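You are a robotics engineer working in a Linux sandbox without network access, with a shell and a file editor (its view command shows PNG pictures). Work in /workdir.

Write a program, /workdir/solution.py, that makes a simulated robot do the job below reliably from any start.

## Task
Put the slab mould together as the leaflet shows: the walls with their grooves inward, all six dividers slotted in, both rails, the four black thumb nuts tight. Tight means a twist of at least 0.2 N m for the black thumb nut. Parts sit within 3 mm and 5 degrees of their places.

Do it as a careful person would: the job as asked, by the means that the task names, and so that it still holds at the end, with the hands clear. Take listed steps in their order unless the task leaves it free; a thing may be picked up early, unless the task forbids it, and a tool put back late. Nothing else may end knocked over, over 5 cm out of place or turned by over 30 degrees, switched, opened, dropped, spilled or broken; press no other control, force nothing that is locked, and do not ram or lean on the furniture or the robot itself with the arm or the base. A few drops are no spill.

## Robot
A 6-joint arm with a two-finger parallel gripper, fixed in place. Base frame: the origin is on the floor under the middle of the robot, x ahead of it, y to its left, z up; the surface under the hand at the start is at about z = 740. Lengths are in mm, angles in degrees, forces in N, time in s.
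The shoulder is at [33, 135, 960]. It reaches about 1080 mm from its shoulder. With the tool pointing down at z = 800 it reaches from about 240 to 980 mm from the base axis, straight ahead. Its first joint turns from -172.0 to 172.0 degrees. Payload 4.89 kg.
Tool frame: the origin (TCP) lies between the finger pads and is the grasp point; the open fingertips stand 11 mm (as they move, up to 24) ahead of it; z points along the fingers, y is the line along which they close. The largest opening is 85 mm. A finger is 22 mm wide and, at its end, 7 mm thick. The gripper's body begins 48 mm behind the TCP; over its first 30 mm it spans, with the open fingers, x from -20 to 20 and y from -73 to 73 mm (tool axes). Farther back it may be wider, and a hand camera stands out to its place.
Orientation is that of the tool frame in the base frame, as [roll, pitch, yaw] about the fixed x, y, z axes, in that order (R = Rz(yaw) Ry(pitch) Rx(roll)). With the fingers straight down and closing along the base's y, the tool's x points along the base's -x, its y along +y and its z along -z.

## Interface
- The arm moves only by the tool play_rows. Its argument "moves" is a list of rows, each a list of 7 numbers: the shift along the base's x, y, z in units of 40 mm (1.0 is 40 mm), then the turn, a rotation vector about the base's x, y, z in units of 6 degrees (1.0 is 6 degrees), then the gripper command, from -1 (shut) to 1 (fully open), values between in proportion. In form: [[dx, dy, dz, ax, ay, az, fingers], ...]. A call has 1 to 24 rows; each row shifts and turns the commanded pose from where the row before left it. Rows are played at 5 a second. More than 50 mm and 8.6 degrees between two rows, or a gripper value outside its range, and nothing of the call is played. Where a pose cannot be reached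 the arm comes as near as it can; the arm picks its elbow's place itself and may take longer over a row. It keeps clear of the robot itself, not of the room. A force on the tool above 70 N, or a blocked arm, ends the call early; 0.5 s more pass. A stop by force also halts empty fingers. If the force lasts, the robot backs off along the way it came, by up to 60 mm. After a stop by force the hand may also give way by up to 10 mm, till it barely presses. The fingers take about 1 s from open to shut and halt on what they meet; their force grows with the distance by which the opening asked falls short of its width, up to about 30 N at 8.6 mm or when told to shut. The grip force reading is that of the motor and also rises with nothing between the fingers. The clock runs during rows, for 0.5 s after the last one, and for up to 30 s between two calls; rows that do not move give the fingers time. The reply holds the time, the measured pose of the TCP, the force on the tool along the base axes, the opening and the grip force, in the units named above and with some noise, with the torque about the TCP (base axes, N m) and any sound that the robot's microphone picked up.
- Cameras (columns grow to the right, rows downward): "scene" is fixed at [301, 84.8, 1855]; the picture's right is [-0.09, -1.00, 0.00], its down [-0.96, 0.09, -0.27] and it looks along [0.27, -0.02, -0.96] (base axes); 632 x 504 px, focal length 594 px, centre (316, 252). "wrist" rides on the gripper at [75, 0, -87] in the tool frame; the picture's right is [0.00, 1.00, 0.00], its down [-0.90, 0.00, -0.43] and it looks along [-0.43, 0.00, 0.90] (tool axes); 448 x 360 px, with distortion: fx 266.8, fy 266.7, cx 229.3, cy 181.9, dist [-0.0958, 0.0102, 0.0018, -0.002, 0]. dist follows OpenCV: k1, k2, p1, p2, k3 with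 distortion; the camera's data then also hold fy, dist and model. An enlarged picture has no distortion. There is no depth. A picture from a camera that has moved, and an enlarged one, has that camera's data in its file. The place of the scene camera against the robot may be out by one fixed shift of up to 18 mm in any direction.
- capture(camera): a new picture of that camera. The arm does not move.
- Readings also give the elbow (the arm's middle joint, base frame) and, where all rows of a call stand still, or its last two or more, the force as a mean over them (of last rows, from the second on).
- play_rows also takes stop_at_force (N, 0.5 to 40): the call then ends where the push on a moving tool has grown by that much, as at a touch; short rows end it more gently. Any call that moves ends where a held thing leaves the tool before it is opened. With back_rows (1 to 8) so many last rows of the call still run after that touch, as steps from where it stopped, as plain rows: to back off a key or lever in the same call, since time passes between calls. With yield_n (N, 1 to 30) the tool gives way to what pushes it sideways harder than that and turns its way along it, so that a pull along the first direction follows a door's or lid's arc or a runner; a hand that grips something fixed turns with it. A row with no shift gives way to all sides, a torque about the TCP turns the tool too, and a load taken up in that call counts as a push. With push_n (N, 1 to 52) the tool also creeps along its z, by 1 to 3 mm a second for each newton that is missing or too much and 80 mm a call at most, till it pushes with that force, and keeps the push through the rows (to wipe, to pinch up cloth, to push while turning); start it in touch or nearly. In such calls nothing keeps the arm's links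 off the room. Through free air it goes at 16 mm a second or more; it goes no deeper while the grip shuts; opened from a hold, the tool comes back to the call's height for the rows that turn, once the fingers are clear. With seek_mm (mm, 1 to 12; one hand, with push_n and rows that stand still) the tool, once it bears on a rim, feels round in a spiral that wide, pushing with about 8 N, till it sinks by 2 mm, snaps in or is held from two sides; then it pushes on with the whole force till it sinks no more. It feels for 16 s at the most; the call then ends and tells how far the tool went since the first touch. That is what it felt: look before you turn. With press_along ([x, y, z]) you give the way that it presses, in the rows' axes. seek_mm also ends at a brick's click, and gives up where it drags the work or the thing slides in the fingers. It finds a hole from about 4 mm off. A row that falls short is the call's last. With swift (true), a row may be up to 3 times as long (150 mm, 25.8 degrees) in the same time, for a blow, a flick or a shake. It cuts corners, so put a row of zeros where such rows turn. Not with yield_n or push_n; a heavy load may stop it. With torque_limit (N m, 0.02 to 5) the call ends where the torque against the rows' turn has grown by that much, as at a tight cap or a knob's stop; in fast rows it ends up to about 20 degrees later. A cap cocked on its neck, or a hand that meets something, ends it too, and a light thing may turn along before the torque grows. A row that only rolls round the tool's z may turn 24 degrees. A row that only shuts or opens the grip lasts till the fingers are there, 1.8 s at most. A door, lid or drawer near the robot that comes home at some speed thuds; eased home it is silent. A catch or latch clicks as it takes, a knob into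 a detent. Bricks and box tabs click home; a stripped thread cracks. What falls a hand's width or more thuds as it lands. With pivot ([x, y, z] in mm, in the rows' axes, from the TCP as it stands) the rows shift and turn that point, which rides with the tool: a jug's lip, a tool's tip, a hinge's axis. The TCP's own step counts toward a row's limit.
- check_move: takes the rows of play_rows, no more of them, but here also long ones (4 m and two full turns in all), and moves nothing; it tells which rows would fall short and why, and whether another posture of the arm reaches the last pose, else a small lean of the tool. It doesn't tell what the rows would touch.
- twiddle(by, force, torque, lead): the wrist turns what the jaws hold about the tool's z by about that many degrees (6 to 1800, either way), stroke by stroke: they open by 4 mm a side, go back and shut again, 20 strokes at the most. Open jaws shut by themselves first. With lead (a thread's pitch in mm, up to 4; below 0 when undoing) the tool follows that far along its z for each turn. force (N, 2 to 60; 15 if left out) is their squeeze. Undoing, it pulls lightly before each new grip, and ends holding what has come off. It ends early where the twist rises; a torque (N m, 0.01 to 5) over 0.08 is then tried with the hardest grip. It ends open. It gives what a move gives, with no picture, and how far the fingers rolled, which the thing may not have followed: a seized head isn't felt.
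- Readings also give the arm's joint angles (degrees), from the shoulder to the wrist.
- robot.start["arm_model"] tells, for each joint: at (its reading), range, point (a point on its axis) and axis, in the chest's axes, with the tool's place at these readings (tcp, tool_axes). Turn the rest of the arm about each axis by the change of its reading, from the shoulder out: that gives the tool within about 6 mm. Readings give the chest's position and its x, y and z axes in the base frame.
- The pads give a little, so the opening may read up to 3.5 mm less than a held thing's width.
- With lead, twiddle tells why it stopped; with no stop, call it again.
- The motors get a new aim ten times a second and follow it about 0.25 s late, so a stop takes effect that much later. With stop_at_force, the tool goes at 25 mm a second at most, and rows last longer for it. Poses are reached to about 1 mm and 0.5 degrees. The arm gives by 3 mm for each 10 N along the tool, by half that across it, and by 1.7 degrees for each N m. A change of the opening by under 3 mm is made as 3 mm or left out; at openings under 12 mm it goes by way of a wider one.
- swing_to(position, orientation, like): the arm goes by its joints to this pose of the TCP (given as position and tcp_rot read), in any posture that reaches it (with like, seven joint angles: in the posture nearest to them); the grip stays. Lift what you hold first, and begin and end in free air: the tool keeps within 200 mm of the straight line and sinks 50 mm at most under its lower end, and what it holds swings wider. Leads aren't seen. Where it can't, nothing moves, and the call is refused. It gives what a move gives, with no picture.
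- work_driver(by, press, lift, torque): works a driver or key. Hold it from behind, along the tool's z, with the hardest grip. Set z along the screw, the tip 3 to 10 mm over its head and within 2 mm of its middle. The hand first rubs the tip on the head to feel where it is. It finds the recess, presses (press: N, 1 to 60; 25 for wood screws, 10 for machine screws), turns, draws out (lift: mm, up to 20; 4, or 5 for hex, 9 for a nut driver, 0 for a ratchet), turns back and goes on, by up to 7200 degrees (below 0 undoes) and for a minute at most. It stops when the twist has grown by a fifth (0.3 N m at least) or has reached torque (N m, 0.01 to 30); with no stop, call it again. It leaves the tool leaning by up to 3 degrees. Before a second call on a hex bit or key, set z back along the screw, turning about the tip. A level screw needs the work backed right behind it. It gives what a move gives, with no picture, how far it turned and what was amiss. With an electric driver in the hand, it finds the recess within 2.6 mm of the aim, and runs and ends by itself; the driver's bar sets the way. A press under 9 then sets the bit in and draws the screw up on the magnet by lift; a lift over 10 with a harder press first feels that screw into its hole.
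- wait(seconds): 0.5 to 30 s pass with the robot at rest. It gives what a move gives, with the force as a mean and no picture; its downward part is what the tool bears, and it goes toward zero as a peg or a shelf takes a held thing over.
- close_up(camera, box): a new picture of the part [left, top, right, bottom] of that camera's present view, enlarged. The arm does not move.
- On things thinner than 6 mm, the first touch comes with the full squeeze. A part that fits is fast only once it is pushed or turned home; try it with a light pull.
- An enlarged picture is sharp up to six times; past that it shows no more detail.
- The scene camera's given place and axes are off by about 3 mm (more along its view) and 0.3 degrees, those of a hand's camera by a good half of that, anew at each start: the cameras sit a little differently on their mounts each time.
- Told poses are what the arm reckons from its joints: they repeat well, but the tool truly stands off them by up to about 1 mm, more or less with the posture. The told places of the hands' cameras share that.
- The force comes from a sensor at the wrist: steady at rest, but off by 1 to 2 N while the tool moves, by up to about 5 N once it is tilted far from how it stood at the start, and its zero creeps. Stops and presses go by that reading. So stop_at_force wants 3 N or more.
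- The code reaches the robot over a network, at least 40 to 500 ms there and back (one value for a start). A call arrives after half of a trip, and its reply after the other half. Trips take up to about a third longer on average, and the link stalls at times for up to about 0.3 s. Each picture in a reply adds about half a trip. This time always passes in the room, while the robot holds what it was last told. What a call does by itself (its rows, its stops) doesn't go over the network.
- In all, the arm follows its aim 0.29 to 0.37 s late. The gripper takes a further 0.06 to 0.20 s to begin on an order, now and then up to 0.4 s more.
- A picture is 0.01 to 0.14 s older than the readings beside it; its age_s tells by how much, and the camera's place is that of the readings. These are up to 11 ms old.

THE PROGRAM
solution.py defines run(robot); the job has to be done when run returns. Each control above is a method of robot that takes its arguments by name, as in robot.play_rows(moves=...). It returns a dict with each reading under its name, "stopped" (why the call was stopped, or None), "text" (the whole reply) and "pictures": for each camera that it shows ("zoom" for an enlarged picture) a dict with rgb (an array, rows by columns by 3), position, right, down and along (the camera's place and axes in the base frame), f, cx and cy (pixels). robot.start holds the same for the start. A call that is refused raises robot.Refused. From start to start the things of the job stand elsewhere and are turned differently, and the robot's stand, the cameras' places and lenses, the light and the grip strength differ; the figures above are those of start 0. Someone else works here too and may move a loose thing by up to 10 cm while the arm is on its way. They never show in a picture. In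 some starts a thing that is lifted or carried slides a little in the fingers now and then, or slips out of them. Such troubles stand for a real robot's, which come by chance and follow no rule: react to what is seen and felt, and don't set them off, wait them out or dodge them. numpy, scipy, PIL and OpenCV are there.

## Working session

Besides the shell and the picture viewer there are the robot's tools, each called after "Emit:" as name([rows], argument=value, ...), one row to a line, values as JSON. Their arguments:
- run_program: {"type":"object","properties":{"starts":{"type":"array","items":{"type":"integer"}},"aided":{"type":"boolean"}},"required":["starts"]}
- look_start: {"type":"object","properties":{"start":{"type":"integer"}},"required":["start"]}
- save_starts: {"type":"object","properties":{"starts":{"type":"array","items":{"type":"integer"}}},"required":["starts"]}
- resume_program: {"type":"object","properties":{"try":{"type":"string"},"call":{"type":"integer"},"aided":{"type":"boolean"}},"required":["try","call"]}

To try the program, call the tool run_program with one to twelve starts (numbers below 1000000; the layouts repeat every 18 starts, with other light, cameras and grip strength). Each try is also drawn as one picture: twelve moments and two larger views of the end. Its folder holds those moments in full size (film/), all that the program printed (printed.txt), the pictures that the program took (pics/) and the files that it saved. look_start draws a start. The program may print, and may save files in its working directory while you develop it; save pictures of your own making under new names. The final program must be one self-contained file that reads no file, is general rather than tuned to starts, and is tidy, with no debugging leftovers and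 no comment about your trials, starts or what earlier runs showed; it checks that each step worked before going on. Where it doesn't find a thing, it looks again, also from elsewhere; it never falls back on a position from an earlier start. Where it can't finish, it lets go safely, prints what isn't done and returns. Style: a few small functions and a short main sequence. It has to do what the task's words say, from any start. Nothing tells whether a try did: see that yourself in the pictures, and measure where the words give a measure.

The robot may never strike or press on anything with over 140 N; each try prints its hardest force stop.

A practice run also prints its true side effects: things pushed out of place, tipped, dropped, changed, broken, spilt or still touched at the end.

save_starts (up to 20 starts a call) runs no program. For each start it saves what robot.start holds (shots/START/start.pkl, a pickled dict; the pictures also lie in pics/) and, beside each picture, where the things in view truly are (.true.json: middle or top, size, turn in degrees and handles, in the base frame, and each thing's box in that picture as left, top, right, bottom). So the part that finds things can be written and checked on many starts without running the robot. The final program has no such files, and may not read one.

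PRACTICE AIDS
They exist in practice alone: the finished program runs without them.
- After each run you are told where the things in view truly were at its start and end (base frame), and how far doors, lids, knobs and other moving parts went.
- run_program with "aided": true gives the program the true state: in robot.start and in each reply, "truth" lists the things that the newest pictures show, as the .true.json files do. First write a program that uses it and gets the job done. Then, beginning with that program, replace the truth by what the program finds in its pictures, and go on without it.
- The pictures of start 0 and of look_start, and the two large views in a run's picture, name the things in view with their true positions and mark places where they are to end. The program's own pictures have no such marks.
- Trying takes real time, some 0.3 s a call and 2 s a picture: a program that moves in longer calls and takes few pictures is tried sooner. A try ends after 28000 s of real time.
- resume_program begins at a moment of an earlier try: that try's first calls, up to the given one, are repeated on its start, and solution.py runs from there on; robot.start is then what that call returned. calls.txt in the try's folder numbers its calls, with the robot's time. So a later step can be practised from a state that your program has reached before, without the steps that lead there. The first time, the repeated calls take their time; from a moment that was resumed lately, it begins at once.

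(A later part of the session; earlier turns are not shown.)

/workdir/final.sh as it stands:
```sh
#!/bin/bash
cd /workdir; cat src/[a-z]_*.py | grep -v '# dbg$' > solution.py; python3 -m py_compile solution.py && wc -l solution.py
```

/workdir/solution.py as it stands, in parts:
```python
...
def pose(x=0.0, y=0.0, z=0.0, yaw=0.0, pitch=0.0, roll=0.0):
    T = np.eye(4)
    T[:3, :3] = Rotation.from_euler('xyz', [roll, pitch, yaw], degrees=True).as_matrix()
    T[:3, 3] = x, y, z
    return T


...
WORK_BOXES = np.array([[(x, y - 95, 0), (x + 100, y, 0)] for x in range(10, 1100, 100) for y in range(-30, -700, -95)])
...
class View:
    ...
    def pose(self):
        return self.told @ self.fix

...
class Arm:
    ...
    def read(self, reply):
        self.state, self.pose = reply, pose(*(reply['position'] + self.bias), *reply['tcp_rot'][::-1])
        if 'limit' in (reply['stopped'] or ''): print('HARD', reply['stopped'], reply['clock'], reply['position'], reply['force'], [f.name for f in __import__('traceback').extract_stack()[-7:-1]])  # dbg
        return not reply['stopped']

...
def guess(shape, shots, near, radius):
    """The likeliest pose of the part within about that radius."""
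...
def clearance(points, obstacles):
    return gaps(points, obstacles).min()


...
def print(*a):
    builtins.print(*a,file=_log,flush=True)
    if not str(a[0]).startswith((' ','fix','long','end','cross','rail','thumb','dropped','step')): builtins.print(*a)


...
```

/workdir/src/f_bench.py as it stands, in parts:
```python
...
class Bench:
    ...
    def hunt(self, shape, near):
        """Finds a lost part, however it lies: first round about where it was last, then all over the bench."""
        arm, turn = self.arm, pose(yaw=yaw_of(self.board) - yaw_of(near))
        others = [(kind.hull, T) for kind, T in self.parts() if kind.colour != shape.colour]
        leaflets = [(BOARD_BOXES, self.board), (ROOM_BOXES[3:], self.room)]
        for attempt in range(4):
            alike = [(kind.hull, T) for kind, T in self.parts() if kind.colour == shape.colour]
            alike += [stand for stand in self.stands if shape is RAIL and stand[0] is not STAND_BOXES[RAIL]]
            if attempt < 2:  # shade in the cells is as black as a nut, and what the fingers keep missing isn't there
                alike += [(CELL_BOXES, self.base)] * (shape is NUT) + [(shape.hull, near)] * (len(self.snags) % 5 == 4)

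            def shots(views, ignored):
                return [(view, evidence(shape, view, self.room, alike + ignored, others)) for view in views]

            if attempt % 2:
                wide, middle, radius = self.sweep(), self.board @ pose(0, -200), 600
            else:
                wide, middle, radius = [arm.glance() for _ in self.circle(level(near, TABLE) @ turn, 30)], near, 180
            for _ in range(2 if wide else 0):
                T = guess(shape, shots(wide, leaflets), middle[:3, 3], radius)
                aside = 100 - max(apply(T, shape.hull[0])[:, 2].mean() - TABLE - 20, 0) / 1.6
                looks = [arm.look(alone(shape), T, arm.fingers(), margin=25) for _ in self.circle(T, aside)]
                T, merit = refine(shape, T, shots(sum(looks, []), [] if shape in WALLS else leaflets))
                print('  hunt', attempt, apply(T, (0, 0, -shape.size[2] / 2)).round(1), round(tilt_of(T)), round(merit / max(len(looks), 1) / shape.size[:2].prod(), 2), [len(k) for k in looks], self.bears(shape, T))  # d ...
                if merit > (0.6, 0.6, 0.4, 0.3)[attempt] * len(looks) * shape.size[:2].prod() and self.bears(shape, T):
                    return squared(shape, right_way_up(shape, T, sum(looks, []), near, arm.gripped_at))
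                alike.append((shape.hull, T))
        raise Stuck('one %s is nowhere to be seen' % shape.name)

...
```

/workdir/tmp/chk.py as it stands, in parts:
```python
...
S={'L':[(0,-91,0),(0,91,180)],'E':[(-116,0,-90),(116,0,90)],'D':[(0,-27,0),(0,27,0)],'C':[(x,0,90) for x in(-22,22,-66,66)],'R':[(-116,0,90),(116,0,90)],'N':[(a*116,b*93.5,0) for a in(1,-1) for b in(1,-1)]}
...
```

```bash
cd /workdir && cat src/a_geom.py src/dbg_inject.py
```

```text
"""Puts the slab mould together: long walls, end walls, long dividers, cross dividers, rails, thumb nuts.

The hand camera finds the parts by their colour and fits their outlines. Each part is measured again in the fingers,
lowered into its seat by feel and checked with a touch on its top. One that slips or is moved is looked for and
stood up again. Lengths are in mm, angles in degrees, and poses are 4 x 4 matrices in the robot's base frame.
"""
import itertools
from contextlib import suppress
from functools import cache
from typing import NamedTuple

import cv2
import numpy as np
from scipy.optimize import least_squares
from scipy.spatial.transform import Rotation

TABLE = 740.0           # height of the bench
FLOOR = TABLE + 19.5    # height of the mould's floor
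STUD_X, STUD_Y, STUD_TOP = 116.0, 93.5, 68.5


class Trouble(Exception):
    """A step went wrong in a way that calls for another look."""


class Stuck(Exception):
    """The job can't go on."""


# ---------------------------------------------------------------- poses

def pose(x=0.0, y=0.0, z=0.0, yaw=0.0, pitch=0.0, roll=0.0):
    T = np.eye(4)
    T[:3, :3] = Rotation.from_euler('xyz', [roll, pitch, yaw], degrees=True).as_matrix()
    T[:3, 3] = x, y, z
    return T


def twist(d):
    """The pose for a shift (mm) and a rotation vector (degrees), or a pose for each row of them."""
    T = np.tile(np.eye(4), d.shape[:-1] + (1, 1))
    T[..., :3, :3], T[..., :3, 3] = Rotation.from_rotvec(d[..., 3:], degrees=True).as_matrix(), d[..., :3]
    return T


def untwist(T):
    return np.r_[T[:3, 3], Rotation.from_matrix(T[:3, :3]).as_rotvec(degrees=True)]


def apply(T, points):
    return np.asarray(points, float) @ T[:3, :3].T + T[:3, 3]


def bearing_of(v):
    return np.degrees(np.arctan2(v[1], v[0]))


def yaw_of(T):
    return bearing_of(T[:2, 0])


def level(T, z):
    return pose(*T[:2, 3], z, yaw_of(T))


def unit(v):
    return v / np.maximum(np.linalg.norm(v, axis=-1, keepdims=True), 1e-9)


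def wrap(angle):
    return (angle + 180.0) % 360.0 - 180.0


def tilt_of(T):
    return np.degrees(np.arccos(np.clip(T[2, 2], -1, 1)))


def grid_over(box, step=np.inf):
    axes = [np.linspace(a, b, int((b - a) / step) + 2) for a, b in zip(*box)]
    return np.array(list(itertools.product(*axes)))


inv, norm = np.linalg.inv, np.linalg.norm


# ---------------------------------------------------------------- the parts

class Shape:
    """A kind of part. Its origin is the middle of its top, x its length, +y its grooved side.

    cuts are (x, width) of grooves `deep` into the +y side, or of slots from height slot[0] to slot[1].
    colour is (warmth, greenness, weight of brightness); rest is the height of its top as laid out.
    hold is where it is best gripped: how far off its middle, and how far down the fingertips reach.
    """

    def __init__(self, name, size, colour, rest, hold=None, cuts=(), deep=0.0, slot=None, holes=(), bevel=0.0):
        self.name, self.size, self.colour, self.rest = name, np.array(size, float), colour, rest
        self.hold, self.cuts, self.deep, self.bevel = hold, cuts, deep, bevel
        a, b, h = size[0] / 2, size[1] / 2, size[2]
        ends = [-a] + [x + s * w / 2 for x, w in cuts for s in (-1, 1)] + [a]
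        boxes = [[(x0, -b, -h), (x1, b, 0)] for x0, x1 in zip(ends[::2], ends[1::2])]
        if cuts:
            low, high = slot or (-h, 0)
            boxes.append([(-a, -b, low), (a, b - deep, high)])
        self.boxes, self.hull = np.array(boxes, float), np.array([[(-a, -b, -h), (a, b, 0)]])
        self.cores = self.boxes + np.array([[bevel] * 3, [-bevel] * 3])
        self.edges = np.vstack([box_edges(*core) for core in self.cores])
        marks = [ring(x, y, r, -1) for x, y, r in holes]
        if deep or (slot and slot[1] < 0):
            for x, w in cuts:
                for s in (-1, 1):
                    marks.append(line((x + s * w / 2, b - (deep or 2 * b) + 1, 0), (x + s * w / 2, b - 1, 0),
                                      (-s, 0, 0), 0.5))
        self.marks = np.vstack(marks) if marks else np.zeros((0, 9))
        spots = ([(b - k, 0) for k in (1.5, 2.5, 3.5)] if deep or not slot else
                 [(0, z) for z in np.linspace(2, 18, 5) * (1 if slot[1] == 0 else -1) - h * (slot[1] == 0)])
        self.hollows = np.array([(x + dx, y, z) for x, _ in cuts for dx in (-1, 0, 1) for y, z in spots])


def line(p, q, outward=(0, 0, 0), step=2.0):
    """Rows of (point, tangent, outward direction) along a line."""
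    p, q = np.array(p, float), np.array(q, float)
    n = int(np.clip(norm(q - p) / step, 5, 70))
    points = p + (np.arange(n)[:, None] + 1) / (n + 1) * (q - p)
    return np.hstack([points, np.tile(np.r_[unit(q - p), outward], (n, 1))])


def ring(x, y, r, sign):
    a = np.radians(np.arange(0, 360, 15 if sign < 0 else 5))
    c, s, o = np.cos(a), np.sin(a), np.zeros(len(a))
    return np.stack([x + r * c, y + r * s, o, -s, c, o, sign * c, sign * s, o], 1)


def box_edges(low, high):
    corners = list(itertools.product(*zip(low, high)))
    return np.vstack([line(p, q, step=2.0 if p[0] != q[0] or p[2] != q[2] else 0.7)
                      for p, q in itertools.combinations(corners, 2) if np.sum(np.not_equal(p, q)) == 1])


WOOD = (0.48, 0.08, 1.0)
BASE = Shape('base', (290, 230, 0.6), (-0.025, 0.045, 3.0), FLOOR)
LONG_WALL = Shape('long wall', (264, 24, 45), WOOD, TABLE + 45, (34, 29), [(-STUD_X, 17.2), (STUD_X, 17.2)],
                  deep=5, holes=[(-STUD_X, -2.5, 3.65), (STUD_X, -2.5, 3.65)])
END_WALL = Shape('end wall', (166, 16, 45), WOOD, TABLE + 45, (0, 29), [(-27, 5.2), (27, 5.2)], deep=5, bevel=1.0)
LONG_DIVIDER = Shape('long divider', (223.4, 4, 44), (-0.55, 0.035, 1.0), TABLE + 51, (0, 21),
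                     [(x, 6.5) for x in (-66, -22, 22, 66)], slot=(-44, -23), bevel=0.5)
CROSS_DIVIDER = Shape('cross divider', (155.6, 4, 44), (-0.01, -0.01, 3.0), TABLE + 51, (0, 21),
                      [(-27, 5), (27, 5)], slot=(-21, 0), bevel=0.5)
RAIL = Shape('rail', (212, 20, 9), (0.68, 0.01, 0.0), TABLE + 21, (10, 7.5),
             holes=[(-STUD_Y, 0, 3.85), (STUD_Y, 0, 3.85)], bevel=0.4)
NUT = Shape('thumb nut', (25, 25, 16), (-0.02, -0.01, -2.0), TABLE + 16, (0, 14))
LEAFLET = Shape('leaflet', (420, 20, 0.6), (0.0, 0.0, 3.0), TABLE)
SEAM = Shape('foot of the side wall', (640, 14, 0.6), (0.0, 0.0, -10.0), TABLE)
RIM = Shape('long wall in its place', LONG_WALL.size, WOOD, FLOOR + 45)
WALLS, DIVIDERS = (LONG_WALL, END_WALL), (LONG_DIVIDER, CROSS_DIVIDER)
CORNERS = [(sx * STUD_X, sy * STUD_Y) for sx, sy in ((1, 1), (-1, -1), (1, -1), (-1, 1))]
BASE_BOXES = np.array([[(-145, -115, -20), (145, 115, 0)]] +
                      [[(x - 3, y - 3, 0), (x + 3, y + 3, STUD_TOP)] for x, y in CORNERS])
CELL_BOXES = np.array([[(-103, -76, 44), (103, 76, 45)]])  # the mould's open top

# A leaflet's frame: the middle of its foot, with y to the back. It leans back, here as a flight of steps.
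BOARD_BOXES = np.array([[(-213, 10 * k - 3, 0), (213, 150, 19 * (k + 1))] for k in range(14)])
FRONT_BOXES = np.array([[(-2000, -2000, 0), (2000, -560, 50)]])  # where the bench ends
BENCH = np.array([[(-2000, -2000, -50), (2000, 2000, 0)]]), pose(z=TABLE)

# The stretch of rack or rest under each part that is laid out on one.
STAND_BOXES = {shape: np.array([[(-x, -y, 0), (x, y, z)]]) for shape, x, y, z in
               ((LONG_DIVIDER, 55, 20, 20), (CROSS_DIVIDER, 55, 20, 20), (RAIL, 65, 30, 12))}

# The room's frame: the bench's far left corner. The walls, room for switches on them, and the next workplace's leaflet.
ROOM_BOXES = np.array([[(0, 0, 0), (2000, 500, 900)], [(-500, -2000, 0), (0, 500, 900)],
                       [(0, -2000, 290), (16, 0, 900)], *(BOARD_BOXES + (1228, -190, 0))])
WORK_BOXES = np.array([[(x, y - 95, 0), (x + 100, y, 0)] for x in range(10, 1100, 100) for y in range(-30, -700, -95)])

# The leaflet's steps: the part, its seats on the base, what it slots into, and how far down it slides.
STEPS = [(LONG_WALL, [pose(0, -91, 45), pose(0, 91, 45, 180)], None, STUD_TOP),
         (END_WALL, [pose(s * STUD_X, 0, 45, s * 90) for s in (-1, 1)], LONG_WALL, 45.0),
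         (LONG_DIVIDER, [pose(0, y, 44) for y in (-27, 27)], END_WALL, 45.0),
         (CROSS_DIVIDER, [pose(x, 0, 44, 90) for x in (-22, 22, -66, 66)], LONG_DIVIDER, 45.0),
         (RAIL, [pose(s * STUD_X, 0, 54, 90) for s in (-1, 1)], None, STUD_TOP - 45),
         (NUT, [pose(x, y, 70) for x, y in CORNERS], None, STUD_TOP - 54)]
SEATS = [(shape, seat, mate, slide) for shape, seats, mate, slide in STEPS for seat in seats]


# injects slips out of the fingers at random moments of a carry
_start=int(os.getcwd().split('start')[-1]); _rng=np.random.default_rng(_start); _S=dict(n=None,drops=0,job=None,truth={})
P_DROP,MAX_DROPS,ROWS=0.3,4,(2,20)
_take=Handler.take
def take(self,shape,T,grip,beyond=0.0):
    _S['n']=None; _S['job']=self
    _take(self,shape,T,grip,beyond)
    P=P_DROP if _start%3==0 else 0.6*(shape is NUT)
    if _S['drops']<MAX_DROPS and _rng.random()<(P/3 if beyond else P): _S['n']=int(_rng.integers(*ROWS))
Handler.take=take
_play=Arm.play
def play(self,rows,**options):
    job=_S['job']
    if _S['n'] is None or options or not job.held: return _play(self,rows,**options)
    if len(rows)<=_S['n']:
        _S['n']-=len(rows); return _play(self,rows)
    n=_S['n']; _S['n']=None; _S['drops']+=1
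    rows=rows[:n+3]+self.still(max(0,n+3-len(rows)))
    w=(self.state['grip_width']+12)/42.5-1
    rows=[r if k<max(n-2,0) else r[:6]+[w] for k,r in enumerate(rows)]
    try: _play(self,rows); _play(self,self.still(5))
    except Trouble: pass
    print('  DROP',self.pose[:3,3].round(),apply(inv(job.base),self.pose[:3,3]).round())
    raise Trouble('injected')
Arm.play=play
_ask=Arm.ask; _KEYS=set()
def ask(self,control,**a):
    r=_ask(self,control,**a)
    if control=='close_up' and _S.get('hunting'): _S['seen'].extend(r.get('truth',[]))
    if control!='close_up' and ('force' in (r.get('stopped') or '') and 'stop_at_force' not in a or 'blocked' in (r.get('stopped') or '')): print('  HARD',r['stopped'][:100],r['position'],r['force'])
    if control=='close_up': _S['last']=r.get('truth',[])
    if control not in ('close_up','check_move'):
        for k in r:
            if k.startswith('out of reach'): print('  SHORT',str(r[k])[:90],np.round(r['position']),sys._getframe(4).f_code.co_name)
    return r
Arm.ask=ask
_hunt=Bench.hunt
def hunt(self,shape,near):
    _S['hunting']=True; _S['seen']=[]; T=None
    try:
        T=_hunt(self,shape,near); return T
    finally:
        _S['hunting']=False
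        known=[apply(K,(0,0,-shape.size[2]/2)) for s,K in self.parts() if s is shape]
        ts={tuple(np.round(t['centre'])):t for t in _S['seen'] if t['name'].endswith(shape.name) and not any(norm(np.array(t['centre'])-k)<9 for k in known)}
        print('  truth',[([int(v) for v in c],round(t['tilt']),apply(inv(self.base),c).round().astype(int).tolist()) for c,t in list(ts.items())[:2]])
Bench.hunt=hunt
_screw=Job.screw
def screw(self,seat):
    r=_screw(self,seat); _S.setdefault('nuts',[]).append((seat,self.gripped)); return r
Job.screw=screw
_let_go=Job.let_go
def let_go(self):
    if len(self.placed)==16 and RETIGHT:
        arm=self.arm
        for seat,g in _S['nuts'][-4:]:
            tool=self.base@seat@inv(g); arm.opening=37.; self.travel(above(tool)); arm.move(raised(tool,20)); arm.feel(tool)
            arm.read(arm.ask('twiddle',by=360,lead=1.0,torque=0.2)); print('  again',arm.state['fingers rolled'],arm.state['strokes'],arm.state['stopped'][:90])
            arm.move(raised(arm.pose,30),step=12.,rest=0)
        print(' '+arm.state['text'][:0])
    _let_go(self)
Job.let_go=let_go
RETIGHT=False

import pickle
_sl=Handler.sight_loose
def sight_loose(self,shape,T):
    found=None
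    try:
        found=_sl(self,shape,T); return found
    finally:
        F=T if found is None else found; c=apply(F,(0,0,-shape.size[2]/2))
        ts=sorted((norm(np.array(t['centre'])-c),k,t) for k,t in enumerate(_S['last']) if t['name'].endswith(shape.name))
        if ts and shape is not NUT:
            e=apply(inv(F),ts[0][2]['centre'])[:2]
            if found is None or abs(e).max()>1.7 or ts[0][2]['tilt']>2: print('  lerr',e.round(1),ts[0][2]['tilt'])
Handler.sight_loose=sight_loose
```

```bash
cd /workdir && grep -n -A70 'step rail' runs/053_start237/log.txt | cut -c1-170 | head -110; grep -c . runs/053_start237/calls.txt; grep -n 'DROP' runs/053_start237/log.txt
```

```text
195:step rail 1211.3
196-  grip 5.3 0.8 20.0 True 0 [10.  0. 17.]
197-  loose [ 8.65  8.6  -0.01  0.   -0.   -3.55] [0.14] 2
198-  lerr [ 7.9 25.7] 0
199-rail: the rail is not as it was
200-  hunt 0 [ 944.3 -110.5  756.7] 3 1.46 [2, 2, 2, 2] True
201-  truth [([945, -108, 756], 0, [-311, -362, -4])]
202-  mould [ 0.24 -0.37 -0.02 -0.    0.    0.09] 1.0 4
203-  seen long wall [  0.03 -91.15  45.04] 0.24 0.75
204-  seen long wall [-0.25 91.52 45.08] -179.93 0.95
205-  seen end wall [-116.81   -0.28   45.  ] -89.95 0.92
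206-  seen end wall [116.84   1.22  45.01] 90.26 0.71
207-  seen long divider [ -0.3  -26.74  44.  ] -179.88 0.77
208-  seen long divider [-1.2  27.27 44.  ] -179.82 0.87
209-  seen cross divider [-22.8   -0.13  44.  ] 89.89 0.89
210-  seen cross divider [21.46  0.57 44.  ] 90.03 0.85
211-  seen cross divider [-67.04  -1.    44.  ] 89.99 0.73
212-  seen cross divider [65.45 -0.25 44.  ] 90.12 1.0
213-  grip 0.0 26.1 20.0 True 0 [10.  0. 17.]
214-  loose [-1.96 -0.12 -0.46  0.   -0.06  0.14] [0.91] 2
215-  grip 0.0 26.1 20.0 True 0 [10.  0. 17.]
216-rail: the fingers met something
217-  hunt 0 [ 945.9 -109.   756.8] 3 1.45 [2, 2, 2, 2] True
218-  truth [([945, -108, 756], 0, [-311, -361, -4])]
219-  grip 0.0 28.0 20.0 False 0 [64.  0. 17.]
220-  closed 0.0 [-0.1, -0.5, -0.9] 33.6 [ 0.06 -0.08 -7.57  0.39 -0.17  0.14]
221-rail: the fingers missed the rail
222-  hunt 0 [ 945.8 -109.3  756.4] 0 1.45 [2, 2, 2, 2] True
223-  truth [([946, -109, 756], 0, [-313, -361, -4])]
224-  drag [ 946. -109.  756.] [-76.  65.   0.] 180 [-74.2  62.5 -10. ] [1.8, -2.0, 8.3] None
225-  hunt 0 [898.9 -64.5 756. ] 5 1.21 [1, 2, 1, 2] True
226-  truth [([873, -47, 756], 0, [-217, -368, -4]), ([899, -63, 756], 0, [-248, -371, -4])]
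227-  grip 6.4 0.4 20.0 False 5 [21. -0. 17.]
228-rail: the fingers met something
229-  hunt 0 [872.7 -48.  756.7] 0 1.33 [2, 2, 2, 2] False
230-  hunt 0 [873.  -48.2 755.9] 175 -0.02 [2, 2, 2, 2] False
231-  hunt 1 [873.1 -47.7 756.2] 1 1.34 [2, 2, 2, 2] False
232-  hunt 1 [ 374.8 -729.4  746.4] 6 1.24 [2, 2, 2, 2] True
233-  truth [([873, -47, 756], 0, [-217, -368, -4]), ([899, -63, 756], 0, [-248, -371, -4])]
234-  mould [-0.52  0.27 -0.   -0.    0.   -0.04] 1.0 4
235-  seen long wall [  0.18 -91.09  45.04] 0.32 0.79
236-  seen long wall [-0.24 91.56 45.09] -179.9 0.94
237-  seen end wall [-116.88   -0.4    45.  ] -89.91 0.93
238-  seen end wall [116.92   1.14  45.01] 90.11 0.76
239-  seen long divider [ -1.  -26.7  44. ] -179.82 0.72
240-  seen long divider [-1.14 27.31 44.  ] -179.76 0.85
241-  seen cross divider [-22.72  -0.24  44.  ] 89.89 0.93
242-  seen cross divider [21.62  0.95 44.  ] 90.08 0.84
243-  seen cross divider [-66.95  -1.09  44.  ] 90.03 0.74
244-  seen cross divider [65.56 -0.46 44.  ] 90.15 1.0
245-  grip 5.3 9.5 20.0 True 12 [-6.  0. 18.]
246-  loose [ 0.  0.  0. -0.  0.  0.] [0.0] 2
247-  lerr [ 12.3 -92.3] 0
248-rail: the rail is not as it was
249-  hunt 0 [898.9 -64.8 755.8] 8 1.54 [2, 2, 2, 2] True
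250-  truth [([873, -47, 756], 0, [-217, -369, -4]), ([899, -63, 756], 0, [-247, -371, -4])]
251-  mould [ 0.06 -0.47  0.04  0.   -0.   -0.03] 1.0 4
252-  seen long wall [  0.36 -91.12  45.04] 0.3 0.74
253-  seen long wall [-0.19 91.58 45.1 ] -179.86 0.94
254-  seen end wall [-116.75   -0.47   45.  ] -89.86 0.95
255-  seen end wall [117.07   1.25  45.01] 90.18 0.73
256-  seen long divider [  0.11 -26.75  44.  ] -179.77 0.78
257-  seen long divider [-1.12 27.31 44.  ] -179.73 0.87
258-  seen cross divider [-22.58  -0.35  44.  ] 89.98 0.92
259-  seen cross divider [21.71  0.82 44.  ] 90.09 0.84
260-  seen cross divider [-66.85  -1.25  44.  ] 90.07 0.73
261-  seen cross divider [65.68 -0.53 44.  ] 90.15 1.0
262-  grip 5.3 4.5 20.0 True 0 [10.  0. 17.]
263-  loose [-0.72 -0.21 -0.44  0.   -0.04  0.14] [0.89] 2
264-  grip 6.3 4.9 20.0 True 3 [10. -1. 17.]
265-rail: the fingers met something
1272
22:  DROP [ 733. -126.  905.] [-150. -222.  146.]
55:  DROP [ 643. -392.  905.] [-234.   45.  146.]
67:  DROP [ 667. -431.  905.] [-277.   63.  146.]
114:  DROP [ 408. -495.  906.] [-105.  267.  146.]
```

```bash
cd /workdir && cat src/c_arm.py src/e_plan.py
```

```text
# ---------------------------------------------------------------- arm and hand camera

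def downward(x, y, z, yaw):
    """The tool pointing down, with its x (the camera's side) toward yaw."""
    return pose(x, y, z, yaw, 0, 180)


def raised(T, dz):
    return pose(z=dz) @ T


def tip_of(opening):
    """How far the fingertips stand ahead of the TCP."""
    return 24.3 - 57.0 * (1 - np.sqrt(1 - ((opening / 2 - 5) / 57.0) ** 2))


def hand_boxes(opening):
    """The fingers and the hand's body as boxes in the tool's frame; the last one is the camera."""
    y, z = opening / 2, tip_of(opening)
    finger = np.array([[(-11, y, z - 15), (11, y + 8, z)], [(-12, y, z - 40), (12, y + 14, z - 15)],
                       [(-20, y - 2, z - 52), (20, y + 30, z - 34)], [(-20, y - 2, -80), (20, 73, z - 48)]])
    body = [[(-20, -40, -80), (20, 40, -48)], [(-68, -45, -160), (45, 45, -68)], [(45, -18, -125), (98, 18, -66)]]
    return np.vstack([finger, np.sort(finger * [1, -1, 1], axis=1), body])


class Arm:
    def __init__(self, robot):
        self.robot, self.opening, self.bias, self.knocks = robot, 85.0, np.zeros(3), 0
        self.read(robot.start)
        self.lens, self.gripped_at = robot.start['pictures']['wrist'], self.pose
        self.grey, self.fix = np.zeros(3), np.eye(4)
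        self.mount = inv(self.pose) @ View(self.lens, self.grey, self.fix).told
        self.foot = np.add(robot.start['arm_model']['point'][0], robot.start['chest position'])

    def ask(self, control, **arguments):
        try:
            return getattr(self.robot, control)(**arguments)
        except self.robot.Refused as refusal:
            raise Trouble(str(refusal)) from None

    def read(self, reply):
        self.state, self.pose = reply, pose(*(reply['position'] + self.bias), *reply['tcp_rot'][::-1])
        if 'limit' in (reply['stopped'] or ''): print('HARD', reply['stopped'], reply['clock'], reply['position'], reply['force'], [f.name for f in __import__('traceback').extract_stack()[-7:-1]])  # dbg
        return not reply['stopped']

    def links(self, T):
        """For the tool at T: the wrist's middle, and the axes of the two joints before it."""
        wrist = apply(T, (0, 0, -242))
        x, y = (wrist - self.foot)[:2]
        first = np.arctan2(y, x) - np.arcsin(min(134.0 / np.hypot(x, y), 1.0))
        side = np.array([-np.sin(first), np.cos(first), 0.0])
        return wrist, unit(np.cross(T[:3, 2], side)), side

    def joints(self, T):
        """For the tool at T: the first and last joint's angle, the wrist's middle and the forearm's end."""
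        wrist, out, side = self.links(T)
        last = bearing_of((-out @ T[:3, 0], out @ T[:3, 1]))
        return bearing_of((side[1], -side[0])), last, wrist, wrist - 100 * out - 134 * side

    def wrist(self, T):
        """Points along the middle of the wrist's three housings."""
        wrist, out, side = self.links(T)
        corner = wrist - 100 * out
        ends = [apply(T, [(0, 0, -150), (0, 0, -260)]), (wrist, corner - 25 * out), (corner, corner - 150 * side)]
        return np.vstack([np.linspace(start, end, 6) for start, end in ends])

    def reaches(self, T):
        _, last, _, forearm = self.joints(T)
        return abs(last) < 168 and 130 < norm(forearm - self.foot) < 809

    def clears(self, poses):
        """Whether the robot's own body lets the arm come by way of these poses to the last of them."""
        rows = [self.row(start, end).tolist() for start, end in zip([self.pose] + poses, poses)]
        return '%d (row' % len(rows) not in self.ask('check_move', moves=rows)['text']

    def row(self, start, end):
        turn = Rotation.from_matrix(end[:3, :3] @ start[:3, :3].T).as_rotvec(degrees=True)
        return np.r_[(end[:3, 3] - start[:3, 3]) / 40, turn / 6, self.opening / 42.5 - 1]

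    def rows(self, poses, step=35.0, turn=8.0):
        rows = []
        for start, end in zip([self.pose] + poses, poses):
            whole = self.row(start, end)
            n = int(np.ceil(max(norm(whole[:3]) * 40 / step, norm(whole[3:6]) * 6 / turn, 0.5)))
            rows += [np.r_[whole[:6] / n, whole[6]].tolist()] * n
        return rows

    def still(self, count):
        return [self.row(np.eye(4), np.eye(4)).tolist()] * count

    def play(self, rows, **options):
        """Plays the rows; says whether all of them ran. Only the touch that was asked for may end them early."""
        for k in range(0, len(rows), 24):
            if not self.read(self.ask('play_rows', moves=rows[k:k + 24], **options)):
                why = self.state['stopped'].split(';')[0]
                if 'passed its limit' in why:
                    self.knocks += 1
                    raise Stuck('the hand keeps running into something') if self.knocks > 2 else Trouble(why)
                if 'left the tool' in why or not options:
                    raise Trouble(why)
                return False
        return True

    def move(self, *poses, step=35.0, rest=2, **options):
        return self.play(self.rows(list(poses), step) + self.still(rest), **options)

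    def feel(self, goal, step=3.0, force=5.0):
        """Goes slowly toward the goal until it touches something; says whether it came all the way."""
        return self.move(goal, step=step, rest=0, stop_at_force=force)

    @property
    def lowest(self):
        """The height of the lowest fingertip."""
        return apply(self.pose, [(x, 0, tip_of(self.state['grip_width'])) for x in (-11, 11)])[:, 2].min()

    def between(self, start, end):
        """Poses from start to end that turn the hand the way round that its last joint allows."""
        spins = [first + 180 - last for first, last, *_ in map(self.joints, (start, end))]
        tilts = [untwist(T @ inv(downward(0, 0, 0, spin)))[3:] for T, spin in zip((start, end), spins)]
        count, poses = int(max(abs(spins[1] - spins[0]) / 45, norm((end - start)[:2, 3]) / 200)) + 1, []
        for k in np.arange(1, count + 1) / count:
            place, tilt, spin = (a + k * (b - a) for a, b in ((start[:3, 3], end[:3, 3]), tilts, spins))
            poses.append(twist(np.r_[place, tilt]) @ downward(0, 0, 0, spin))
        return poses

    def settle(self, goal):
        """Comes to the goal finely. Tiny steps aren't followed, so an axis that is off swings out and back."""
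        for k in itertools.count():
            self.locate()
            miss = self.row(self.pose, goal)[:6]
            off = abs(miss * [40, 40, 40, 6, 6, 6]) > (0.24, 0.24, 0.8, 0.2, 0.2, 0.08)
            if not off.any() or k == 8:
                print('  settle', (miss * [40, 40, 40, 6, 6, 6]).round(2), k)  # dbg
                return
            swing, fingers = off * [0.07, 0.07, 0.07, 0.2, 0.2, 0.25], self.still(1)[0][6]
            out = swing + off * miss * (0.6 if k else 1.0)
            self.play([[*out, fingers], *self.still(1), [*-swing, fingers], *self.still(2)])

    def agree(self, pairs):
        """Makes readings and pictures tell the same tool pose, from pairs (pose read, camera's told pose)."""
        A = np.vstack([np.hstack([T[:3, :3], np.eye(3)[:, :2]]) for T, _ in pairs])
        v = np.linalg.lstsq(A, np.concatenate([(told - T)[:3, 3] for T, told in pairs]), rcond=None)[0]
        self.mount[:3, :3] = Rotation.from_matrix([(inv(T) @ told)[:3, :3] for T, told in pairs]).mean().as_matrix()
        self.mount[:3, 3], self.bias = v[:3], self.bias + [*v[3:], 0]

    def grip(self, opening):
        self.opening, self.gripped_at = opening, self.pose
        self.play(self.still(6))
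        return self.state['grip_width']

    @property
    def camera(self):
        return self.pose @ self.mount @ self.fix

    def pixels(self, points):
        """Where points lie in the hand camera's own, distorted picture."""
        p = apply(inv(self.camera), points)
        xy = np.clip(p[:, :2] / np.maximum(p[:, 2:], 1.0), -1.5, 1.5)
        k1, k2 = self.lens.get('dist', (0, 0))[:2]
        r = (xy ** 2).sum(1, keepdims=True)
        return xy * (1 + k1 * r + k2 * r * r) * self.lens['f'] + [self.lens['cx'], self.lens['cy']]

    def picture(self, box=None):
        box = [0, 0, *self.lens['rgb'].shape[1::-1]] if box is None else [int(v) for v in box]
        view = View(self.ask('close_up', camera='wrist', box=box)['pictures']['zoom'], self.grey, self.fix)
        self.pose = view.told @ inv(self.mount)
        return view

    def locate(self):
        """A picture tells the hand's pose more finely than a move's readings do."""
        self.picture([200, 160, 250, 200])

    def glance(self):
        """A wide picture, without the part that the fingers reach into."""
        view = self.picture()
        view.size[1], view.rgb = view.horizon, view.rgb[:view.horizon]
        return view

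    def look(self, pieces, T, blockers, zoom=2.5, margin=12):
        """Enlarged pictures that between them cover what shows of a group of parts at T."""
        points = np.vstack([rows[:, :3] for _, rows in showing(pieces, T, self.camera[:3, 3], blockers)])
        size = np.array(self.lens['rgb'].shape[1::-1])
        uv, tile, views = self.pixels(apply(T, points)), size / zoom, []
        uv = uv[((uv > 2) & (uv < size - 2)).all(1)]
        if not len(uv):
            return views
        low, high = np.maximum(uv.min(0) - margin, 0), np.minimum(uv.max(0) + margin, size)
        counts = np.ceil((high - low) / tile).astype(int)
        for cell in itertools.product(*map(range, counts)):
            middle = low + (np.array(cell) + 0.5) * (high - low) / counts
            corner = np.clip(middle - tile / 2, 0, size - tile)
            if (abs(uv - middle) < (high - low) / counts / 2).all(1).sum() >= 8:
                views.append(self.picture(np.r_[corner, corner + tile]))
        return views

    def fingers(self):
        return [(hand_boxes(self.state['grip_width'])[:-2], self.pose)]


# ---------------------------------------------------------------- grips and room for the hand

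CARRY = 905.0    # height of the TCP on its way: what it holds then clears the studs
APPROACH = 50.0  # the last stretch to a grip, which the hand goes along its fingers
LEAN = 42        # how far the hand can lean with its fingertips on the bench


def above(T):
    return raised(T, max(CARRY - T[2, 3], 0.0))


@cache
def hand_points(opening):
    return np.vstack([grid_over(box, 4 if box[1, 2] > 0 else 12) for box in hand_boxes(opening)])


def gaps(points, obstacles):
    """The distance from each point to the nearest of the obstacles, which are (boxes, pose)."""
    least = np.inf
    for boxes, T in obstacles:
        p = apply(inv(T), points)
        outside = np.maximum(np.maximum(boxes[:, None, 0] - p, p - boxes[:, None, 1]), 0)
        least = np.minimum(least, norm(outside, axis=-1).min(0))
    return least


def clearance(points, obstacles):
    return gaps(points, obstacles).min()


def way_out(points, yaw, obstacles):
    """The shift along the bench that best takes these points into the open, and within easy reach."""
    def crowding(shift):
        along = np.array([gaps(points + k * shift, obstacles) for k in (0.2, 0.4, 0.6, 0.8, 1)])
        beyond = max(abs(norm((points.mean(0) + shift)[:2]) - 640) - 260, 0)
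        return 50 * (along == 0).sum() + np.maximum(25 - along[-1], 0).sum() + abs(norm(shift) - 40) / 5 + 5 * beyond

    shifts = [apply(pose(yaw=yaw + turn), (far, 0, 0)) for turn in range(0, 360, 15) for far in (15, 40, 100)]
    return min(shifts, key=crowding)


class Grip(NamedTuple):
    """A way to take a part: the tool's pose in the part's frame before the jaws close and after, and the width held."""
    cost: float
    before: np.ndarray
    after: np.ndarray
    width: float
    handy: bool = False

    @property
    def opening(self):
        return self.width + (10.0 if self.width > 40 else 16.0)

    def tips(self, T):
        """Where the open fingertips come to stand on a part at T."""
        return apply(T @ self.before, [(0, side * self.opening / 2, tip_of(self.opening)) for side in (-1, 1)])


def tool_on(width, depth, side, along, pitch, roll):
    """The tool's pose over the middle of a face of that width, with the fingertips reaching that deep."""
    deep = depth - 11 * abs(np.sin(np.radians(pitch))) - width / 2 * abs(np.sin(np.radians(roll)))
    return pose(yaw=side) @ pose(along, 0, -deep / 2, 0, pitch, roll) @ downward(0, 0, tip_of(width) - deep / 2, 0)


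def grips_of(shape):
    """The ways to grip an upright part. With a handy one it can be seated without a new grip."""
    (best, depth), width = shape.hold, shape.size[1]
    if shape is NUT:
        ways = itertools.product(range(0, 360, 15), [0], range(-36, 37, 6), [0])
    elif shape in WALLS:
        alongs = [along for along in range(best - 100, best + 101, 20) if abs(along) < 0.3 * shape.size[0]]
        ways = itertools.product((0, 180), alongs, range(-36, 37, 6), range(-12, 13, 4))
    else:
        ways = itertools.product((0, 180), [best], range(-24, 25, 4), (-3, 0, 3))
    for side, along, pitch, roll in ways:
        handy = abs(pitch) <= (0 if shape is NUT else 12 if shape in WALLS else 24) and abs(along - best) <= 20
        before, after = (tool_on(width, depth, side, along, pitch, turn) for turn in (roll, 0))
        yield Grip(abs(along - best) / 15 + abs(pitch) / 5 + abs(roll) / 3, before, after, width, handy)


def grabs_of(shape, T):
    """The ways to get hold of a box at T by any pair of its long faces."""
    alongs = np.arange(-4, 5) * shape.size[0] / 10
    for quarter in range(4):
        width, height = np.roll(shape.size[1:], quarter)
        face = pose(z=-shape.size[2] / 2, roll=90 * quarter) @ pose(z=height / 2)
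        upward = (T @ face)[2, 2]
        rolls = [0] if upward > 0.96 else range(-24, 25, 12)  # a twist would wedge it in a rack
        bites = itertools.product({shape.hold[1], min(shape.hold[1], 11)}, rolls)
        if quarter % 2:
            bites = [(min(height, 5), 0)] + [(14, roll) for roll in (-12, 12) if shape in WALLS]
        ways = itertools.product(bites, (0, 180), alongs, range(-24, 25, 12)) if upward > 0.2 else ()
        for (depth, roll), side, along, pitch in ways:
            before, after = (face @ tool_on(width, depth, side, along, pitch, turn) for turn in (roll, 0))
            cost = (180 - tilt_of(T @ before)) / 10 + abs(along) / 20 + (abs(pitch) + abs(roll) - depth) / 6
            yield Grip(cost + 4 * (quarter > 0 and along != 0) + 5 * (quarter == 2), before, after, width)


def pinches_of(T):
    """The ways to get hold of a nut at T by its rim; it is best if the hand leans toward the nut's top."""
    head, reaches = apply(T, (0, 0, -5.5)), ((0, 7), (0, 4), (4, 4), (8, 3))
    for yaw, lean, (aside, deep) in itertools.product(range(0, 360, 10), range(-LEAN, LEAN + 1, 14), reaches):
        tool = pose(*head, yaw, lean) @ downward(-aside * np.sign(lean), 0, tip_of(NUT.size[1]) - deep, 0)
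        grip = inv(T) @ tool
        if abs(grip[2, 1]) < 0.15:
            yield Grip((180 - tilt_of(grip)) / 3 + (aside - deep) / 4 + 10 * abs(grip[2, 1]), grip, grip, NUT.size[1])


def lie_for(shape, grip):
    """How nearly upright the hand can put down a part that it holds so: the part's turn against the level."""
    axis = grip[1, :3] if shape is NUT else np.array([1, 0, 0])
    angles = [90] if shape in WALLS + DIVIDERS and abs(grip[1, 2]) > 0.7 else range(0, 181, 2)
    lies = [twist(np.r_[0, 0, 0, sign * angle * axis]) for angle in angles for sign in (1, -1)]
    return max(lies, key=lambda lie: min(tilt_of(lie @ inv(grip)), 179 - LEAN))


def ways_round(shape, seat):
    """The poses in which a part is right in that seat."""
    turns = [0] if shape in WALLS else range(0, 360, 30 if shape is NUT else 180)
    return [seat @ pose(yaw=turn) for turn in turns]


def seat_between(seat, mates):
    """The seat, moved into line with the cuts of two parts that are in place, less what their play can take up."""
    ends = []
    for shape, place in mates:
        y = shape.size[1] / 2 - shape.deep if shape.deep else 0
        cuts = apply(inv(seat) @ place, [(x, y, 0) for x, _ in shape.cuts])
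        ends.append(cuts[abs(cuts[:, 1]).argmin(), :2])
    if len(ends) < 2:
        return seat
    a, b = sorted(ends, key=lambda end: end[0])
    off = np.r_[(a + b) / 2, 0, bearing_of(b - a)]
    play = np.array((0.3, 0.5, 0, 1.4) if mates[0][0] is LONG_DIVIDER else (0.5, 0.2, 0, 0))
    return seat @ pose(*off - np.clip(off * (1, 1, 1, 0.5), -play, play))


def way_round(start, end):
    """The corners to go by from start to end, in the mould's frame, so as not to pass over its cells."""
    corners = np.array([(150, 125), (-150, 125), (-150, -125), (150, -125)])

    def length(vias):
        path = np.vstack([np.linspace(a, b, 30) for a, b in zip([start, *vias], [*vias, end])])
        return norm(np.diff(path, axis=0), axis=1).sum() + 100 * (abs(path) < (114, 90)).all(1).sum()

    return min((vias for count in range(3) for vias in itertools.permutations(corners, count)), key=length)
```

```bash
cd /workdir && python3 - <<'E'
p='src/f_bench.py'; s=open(p).read()
old="""                T = guess(shape, shots(wide, leaflets), middle[:3, 3], radius)
"""
new=old+"""                if clearance(T[None, :3, 3], [(WORK_BOXES, self.room)]) > 150:
                    break
"""
assert s.count(old)==1
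open(p,'w').write(s.replace(old,new))
E
python3 - <<'E'
import sys; sys.path.insert(0,'/workdir')
import os; os.chdir('/workdir'); os.system('./final.sh')
import solution as S, numpy as np
room=S.pose(900,100,740,-90)
for p in [(700,-200,760),(700,-200,830),(-90,-620,760),(200,-200,760)]:
    T=S.pose(*p); print(p,S.clearance(T[None,:3,3],[(S.WORK_BOXES,room)]))
E
awk 'length>120' solution.py | wc -l; grep -n 'dbg\|truth' solution.py | head; mkdir -p bak/src_054 && cp src/* bak/src_054/ && cp solution.py bak/solution_054.py; cat tmp/chk.py; cat tmp/e033.txt | head -3
```

```text
1579 solution.py
(700, -200, 760) 20.0
(700, -200, 830) 90.0
(-90, -620, 760) 200.9975124224179
(200, -200, 760) 20.0
0
import numpy as np,sys
S={'L':[(0,-91,0),(0,91,180)],'E':[(-116,0,-90),(116,0,90)],'D':[(0,-27,0),(0,27,0)],'C':[(x,0,90) for x in(-22,22,-66,66)],'R':[(-116,0,90),(116,0,90)],'N':[(a*116,b*93.5,0) for a in(1,-1) for b in(1,-1)]}
for line in open(sys.argv[1]):
    w=line.split(';'); name,*b=w[0].split(); bx,by,bt=map(float,b); P=[(k.split()[0],*map(float,k.split()[1:])) for k in w[1:]]
    best=None
    for dt in np.arange(-.5,.51,.1):  # turn is told in whole degrees
        a=np.radians(bt+dt); R=np.array([[np.cos(a),np.sin(a)],[-np.sin(a),np.cos(a)]]); out=[]
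        for k,x,y,*t in P:
            p=R@(x-bx,y-by); s=min(S[k],key=lambda s:np.hypot(*(p-s[:2]))); e=0 if k=='N' else (t[0]-bt-s[2]+90)%180-90
            way=round(((t[0]-bt-s[2])%360)/180)%2 if k in 'LE' else None
            out.append((np.hypot(*(p-s[:2])),abs(e),k,way,s))
        c=sum(o[0]**2 for o in out)
        if best is None or c<best[0]: best=c,out
    o=best[1]; print(name,'parts',len({(k[2],k[4]) for k in o}),'max mm %.1f (%s)'%(max(o)[0],max(o)[2]),'max deg',max(k[1] for k in o),'wall facing',[k[2]+str(k[3]) for k in o if k[3] is not None])
182 438 -229 -98;L 529 -242 -98;E 421 -345 172;D 412 -227 -98;R 455 -114 -8;L 347 -216 82;E 456 -115 -8;D 466 -235 -98;R 422 -344 -8;C 442 -209 -8;C 436 -253 -8;C 449 -165 -8;C 429 -297 -8;N 547 -128;N 514 -358;N 329 -331
183 479 -216 144;L 533 -143 -36;E 573 -285 -126;D 495 -195 -36;R 572 -285 54;L 425 -290 144;D 463 -239 -36;R 386 -148 54;C 496 -230 -126;C 461 -204 -126;C 532 -256 -126;C 426 -178 -127;N 628 -209;N 331 -223;N 441 -72;N 518 -360
185 648 -154 -174;L 639 -64 6;E 764 -144 -84;D 645 -128 5;R 763 -143 -85;L 657 -245 -174;E 533 -166 95;D 650 -182 5;R 533 -166 -84;C 581 -162 -84;C 626 -158 -84;C 669 -153 -84;C 713 -148 -84;N 773 -236;N 523 -73;N 542 -259
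```

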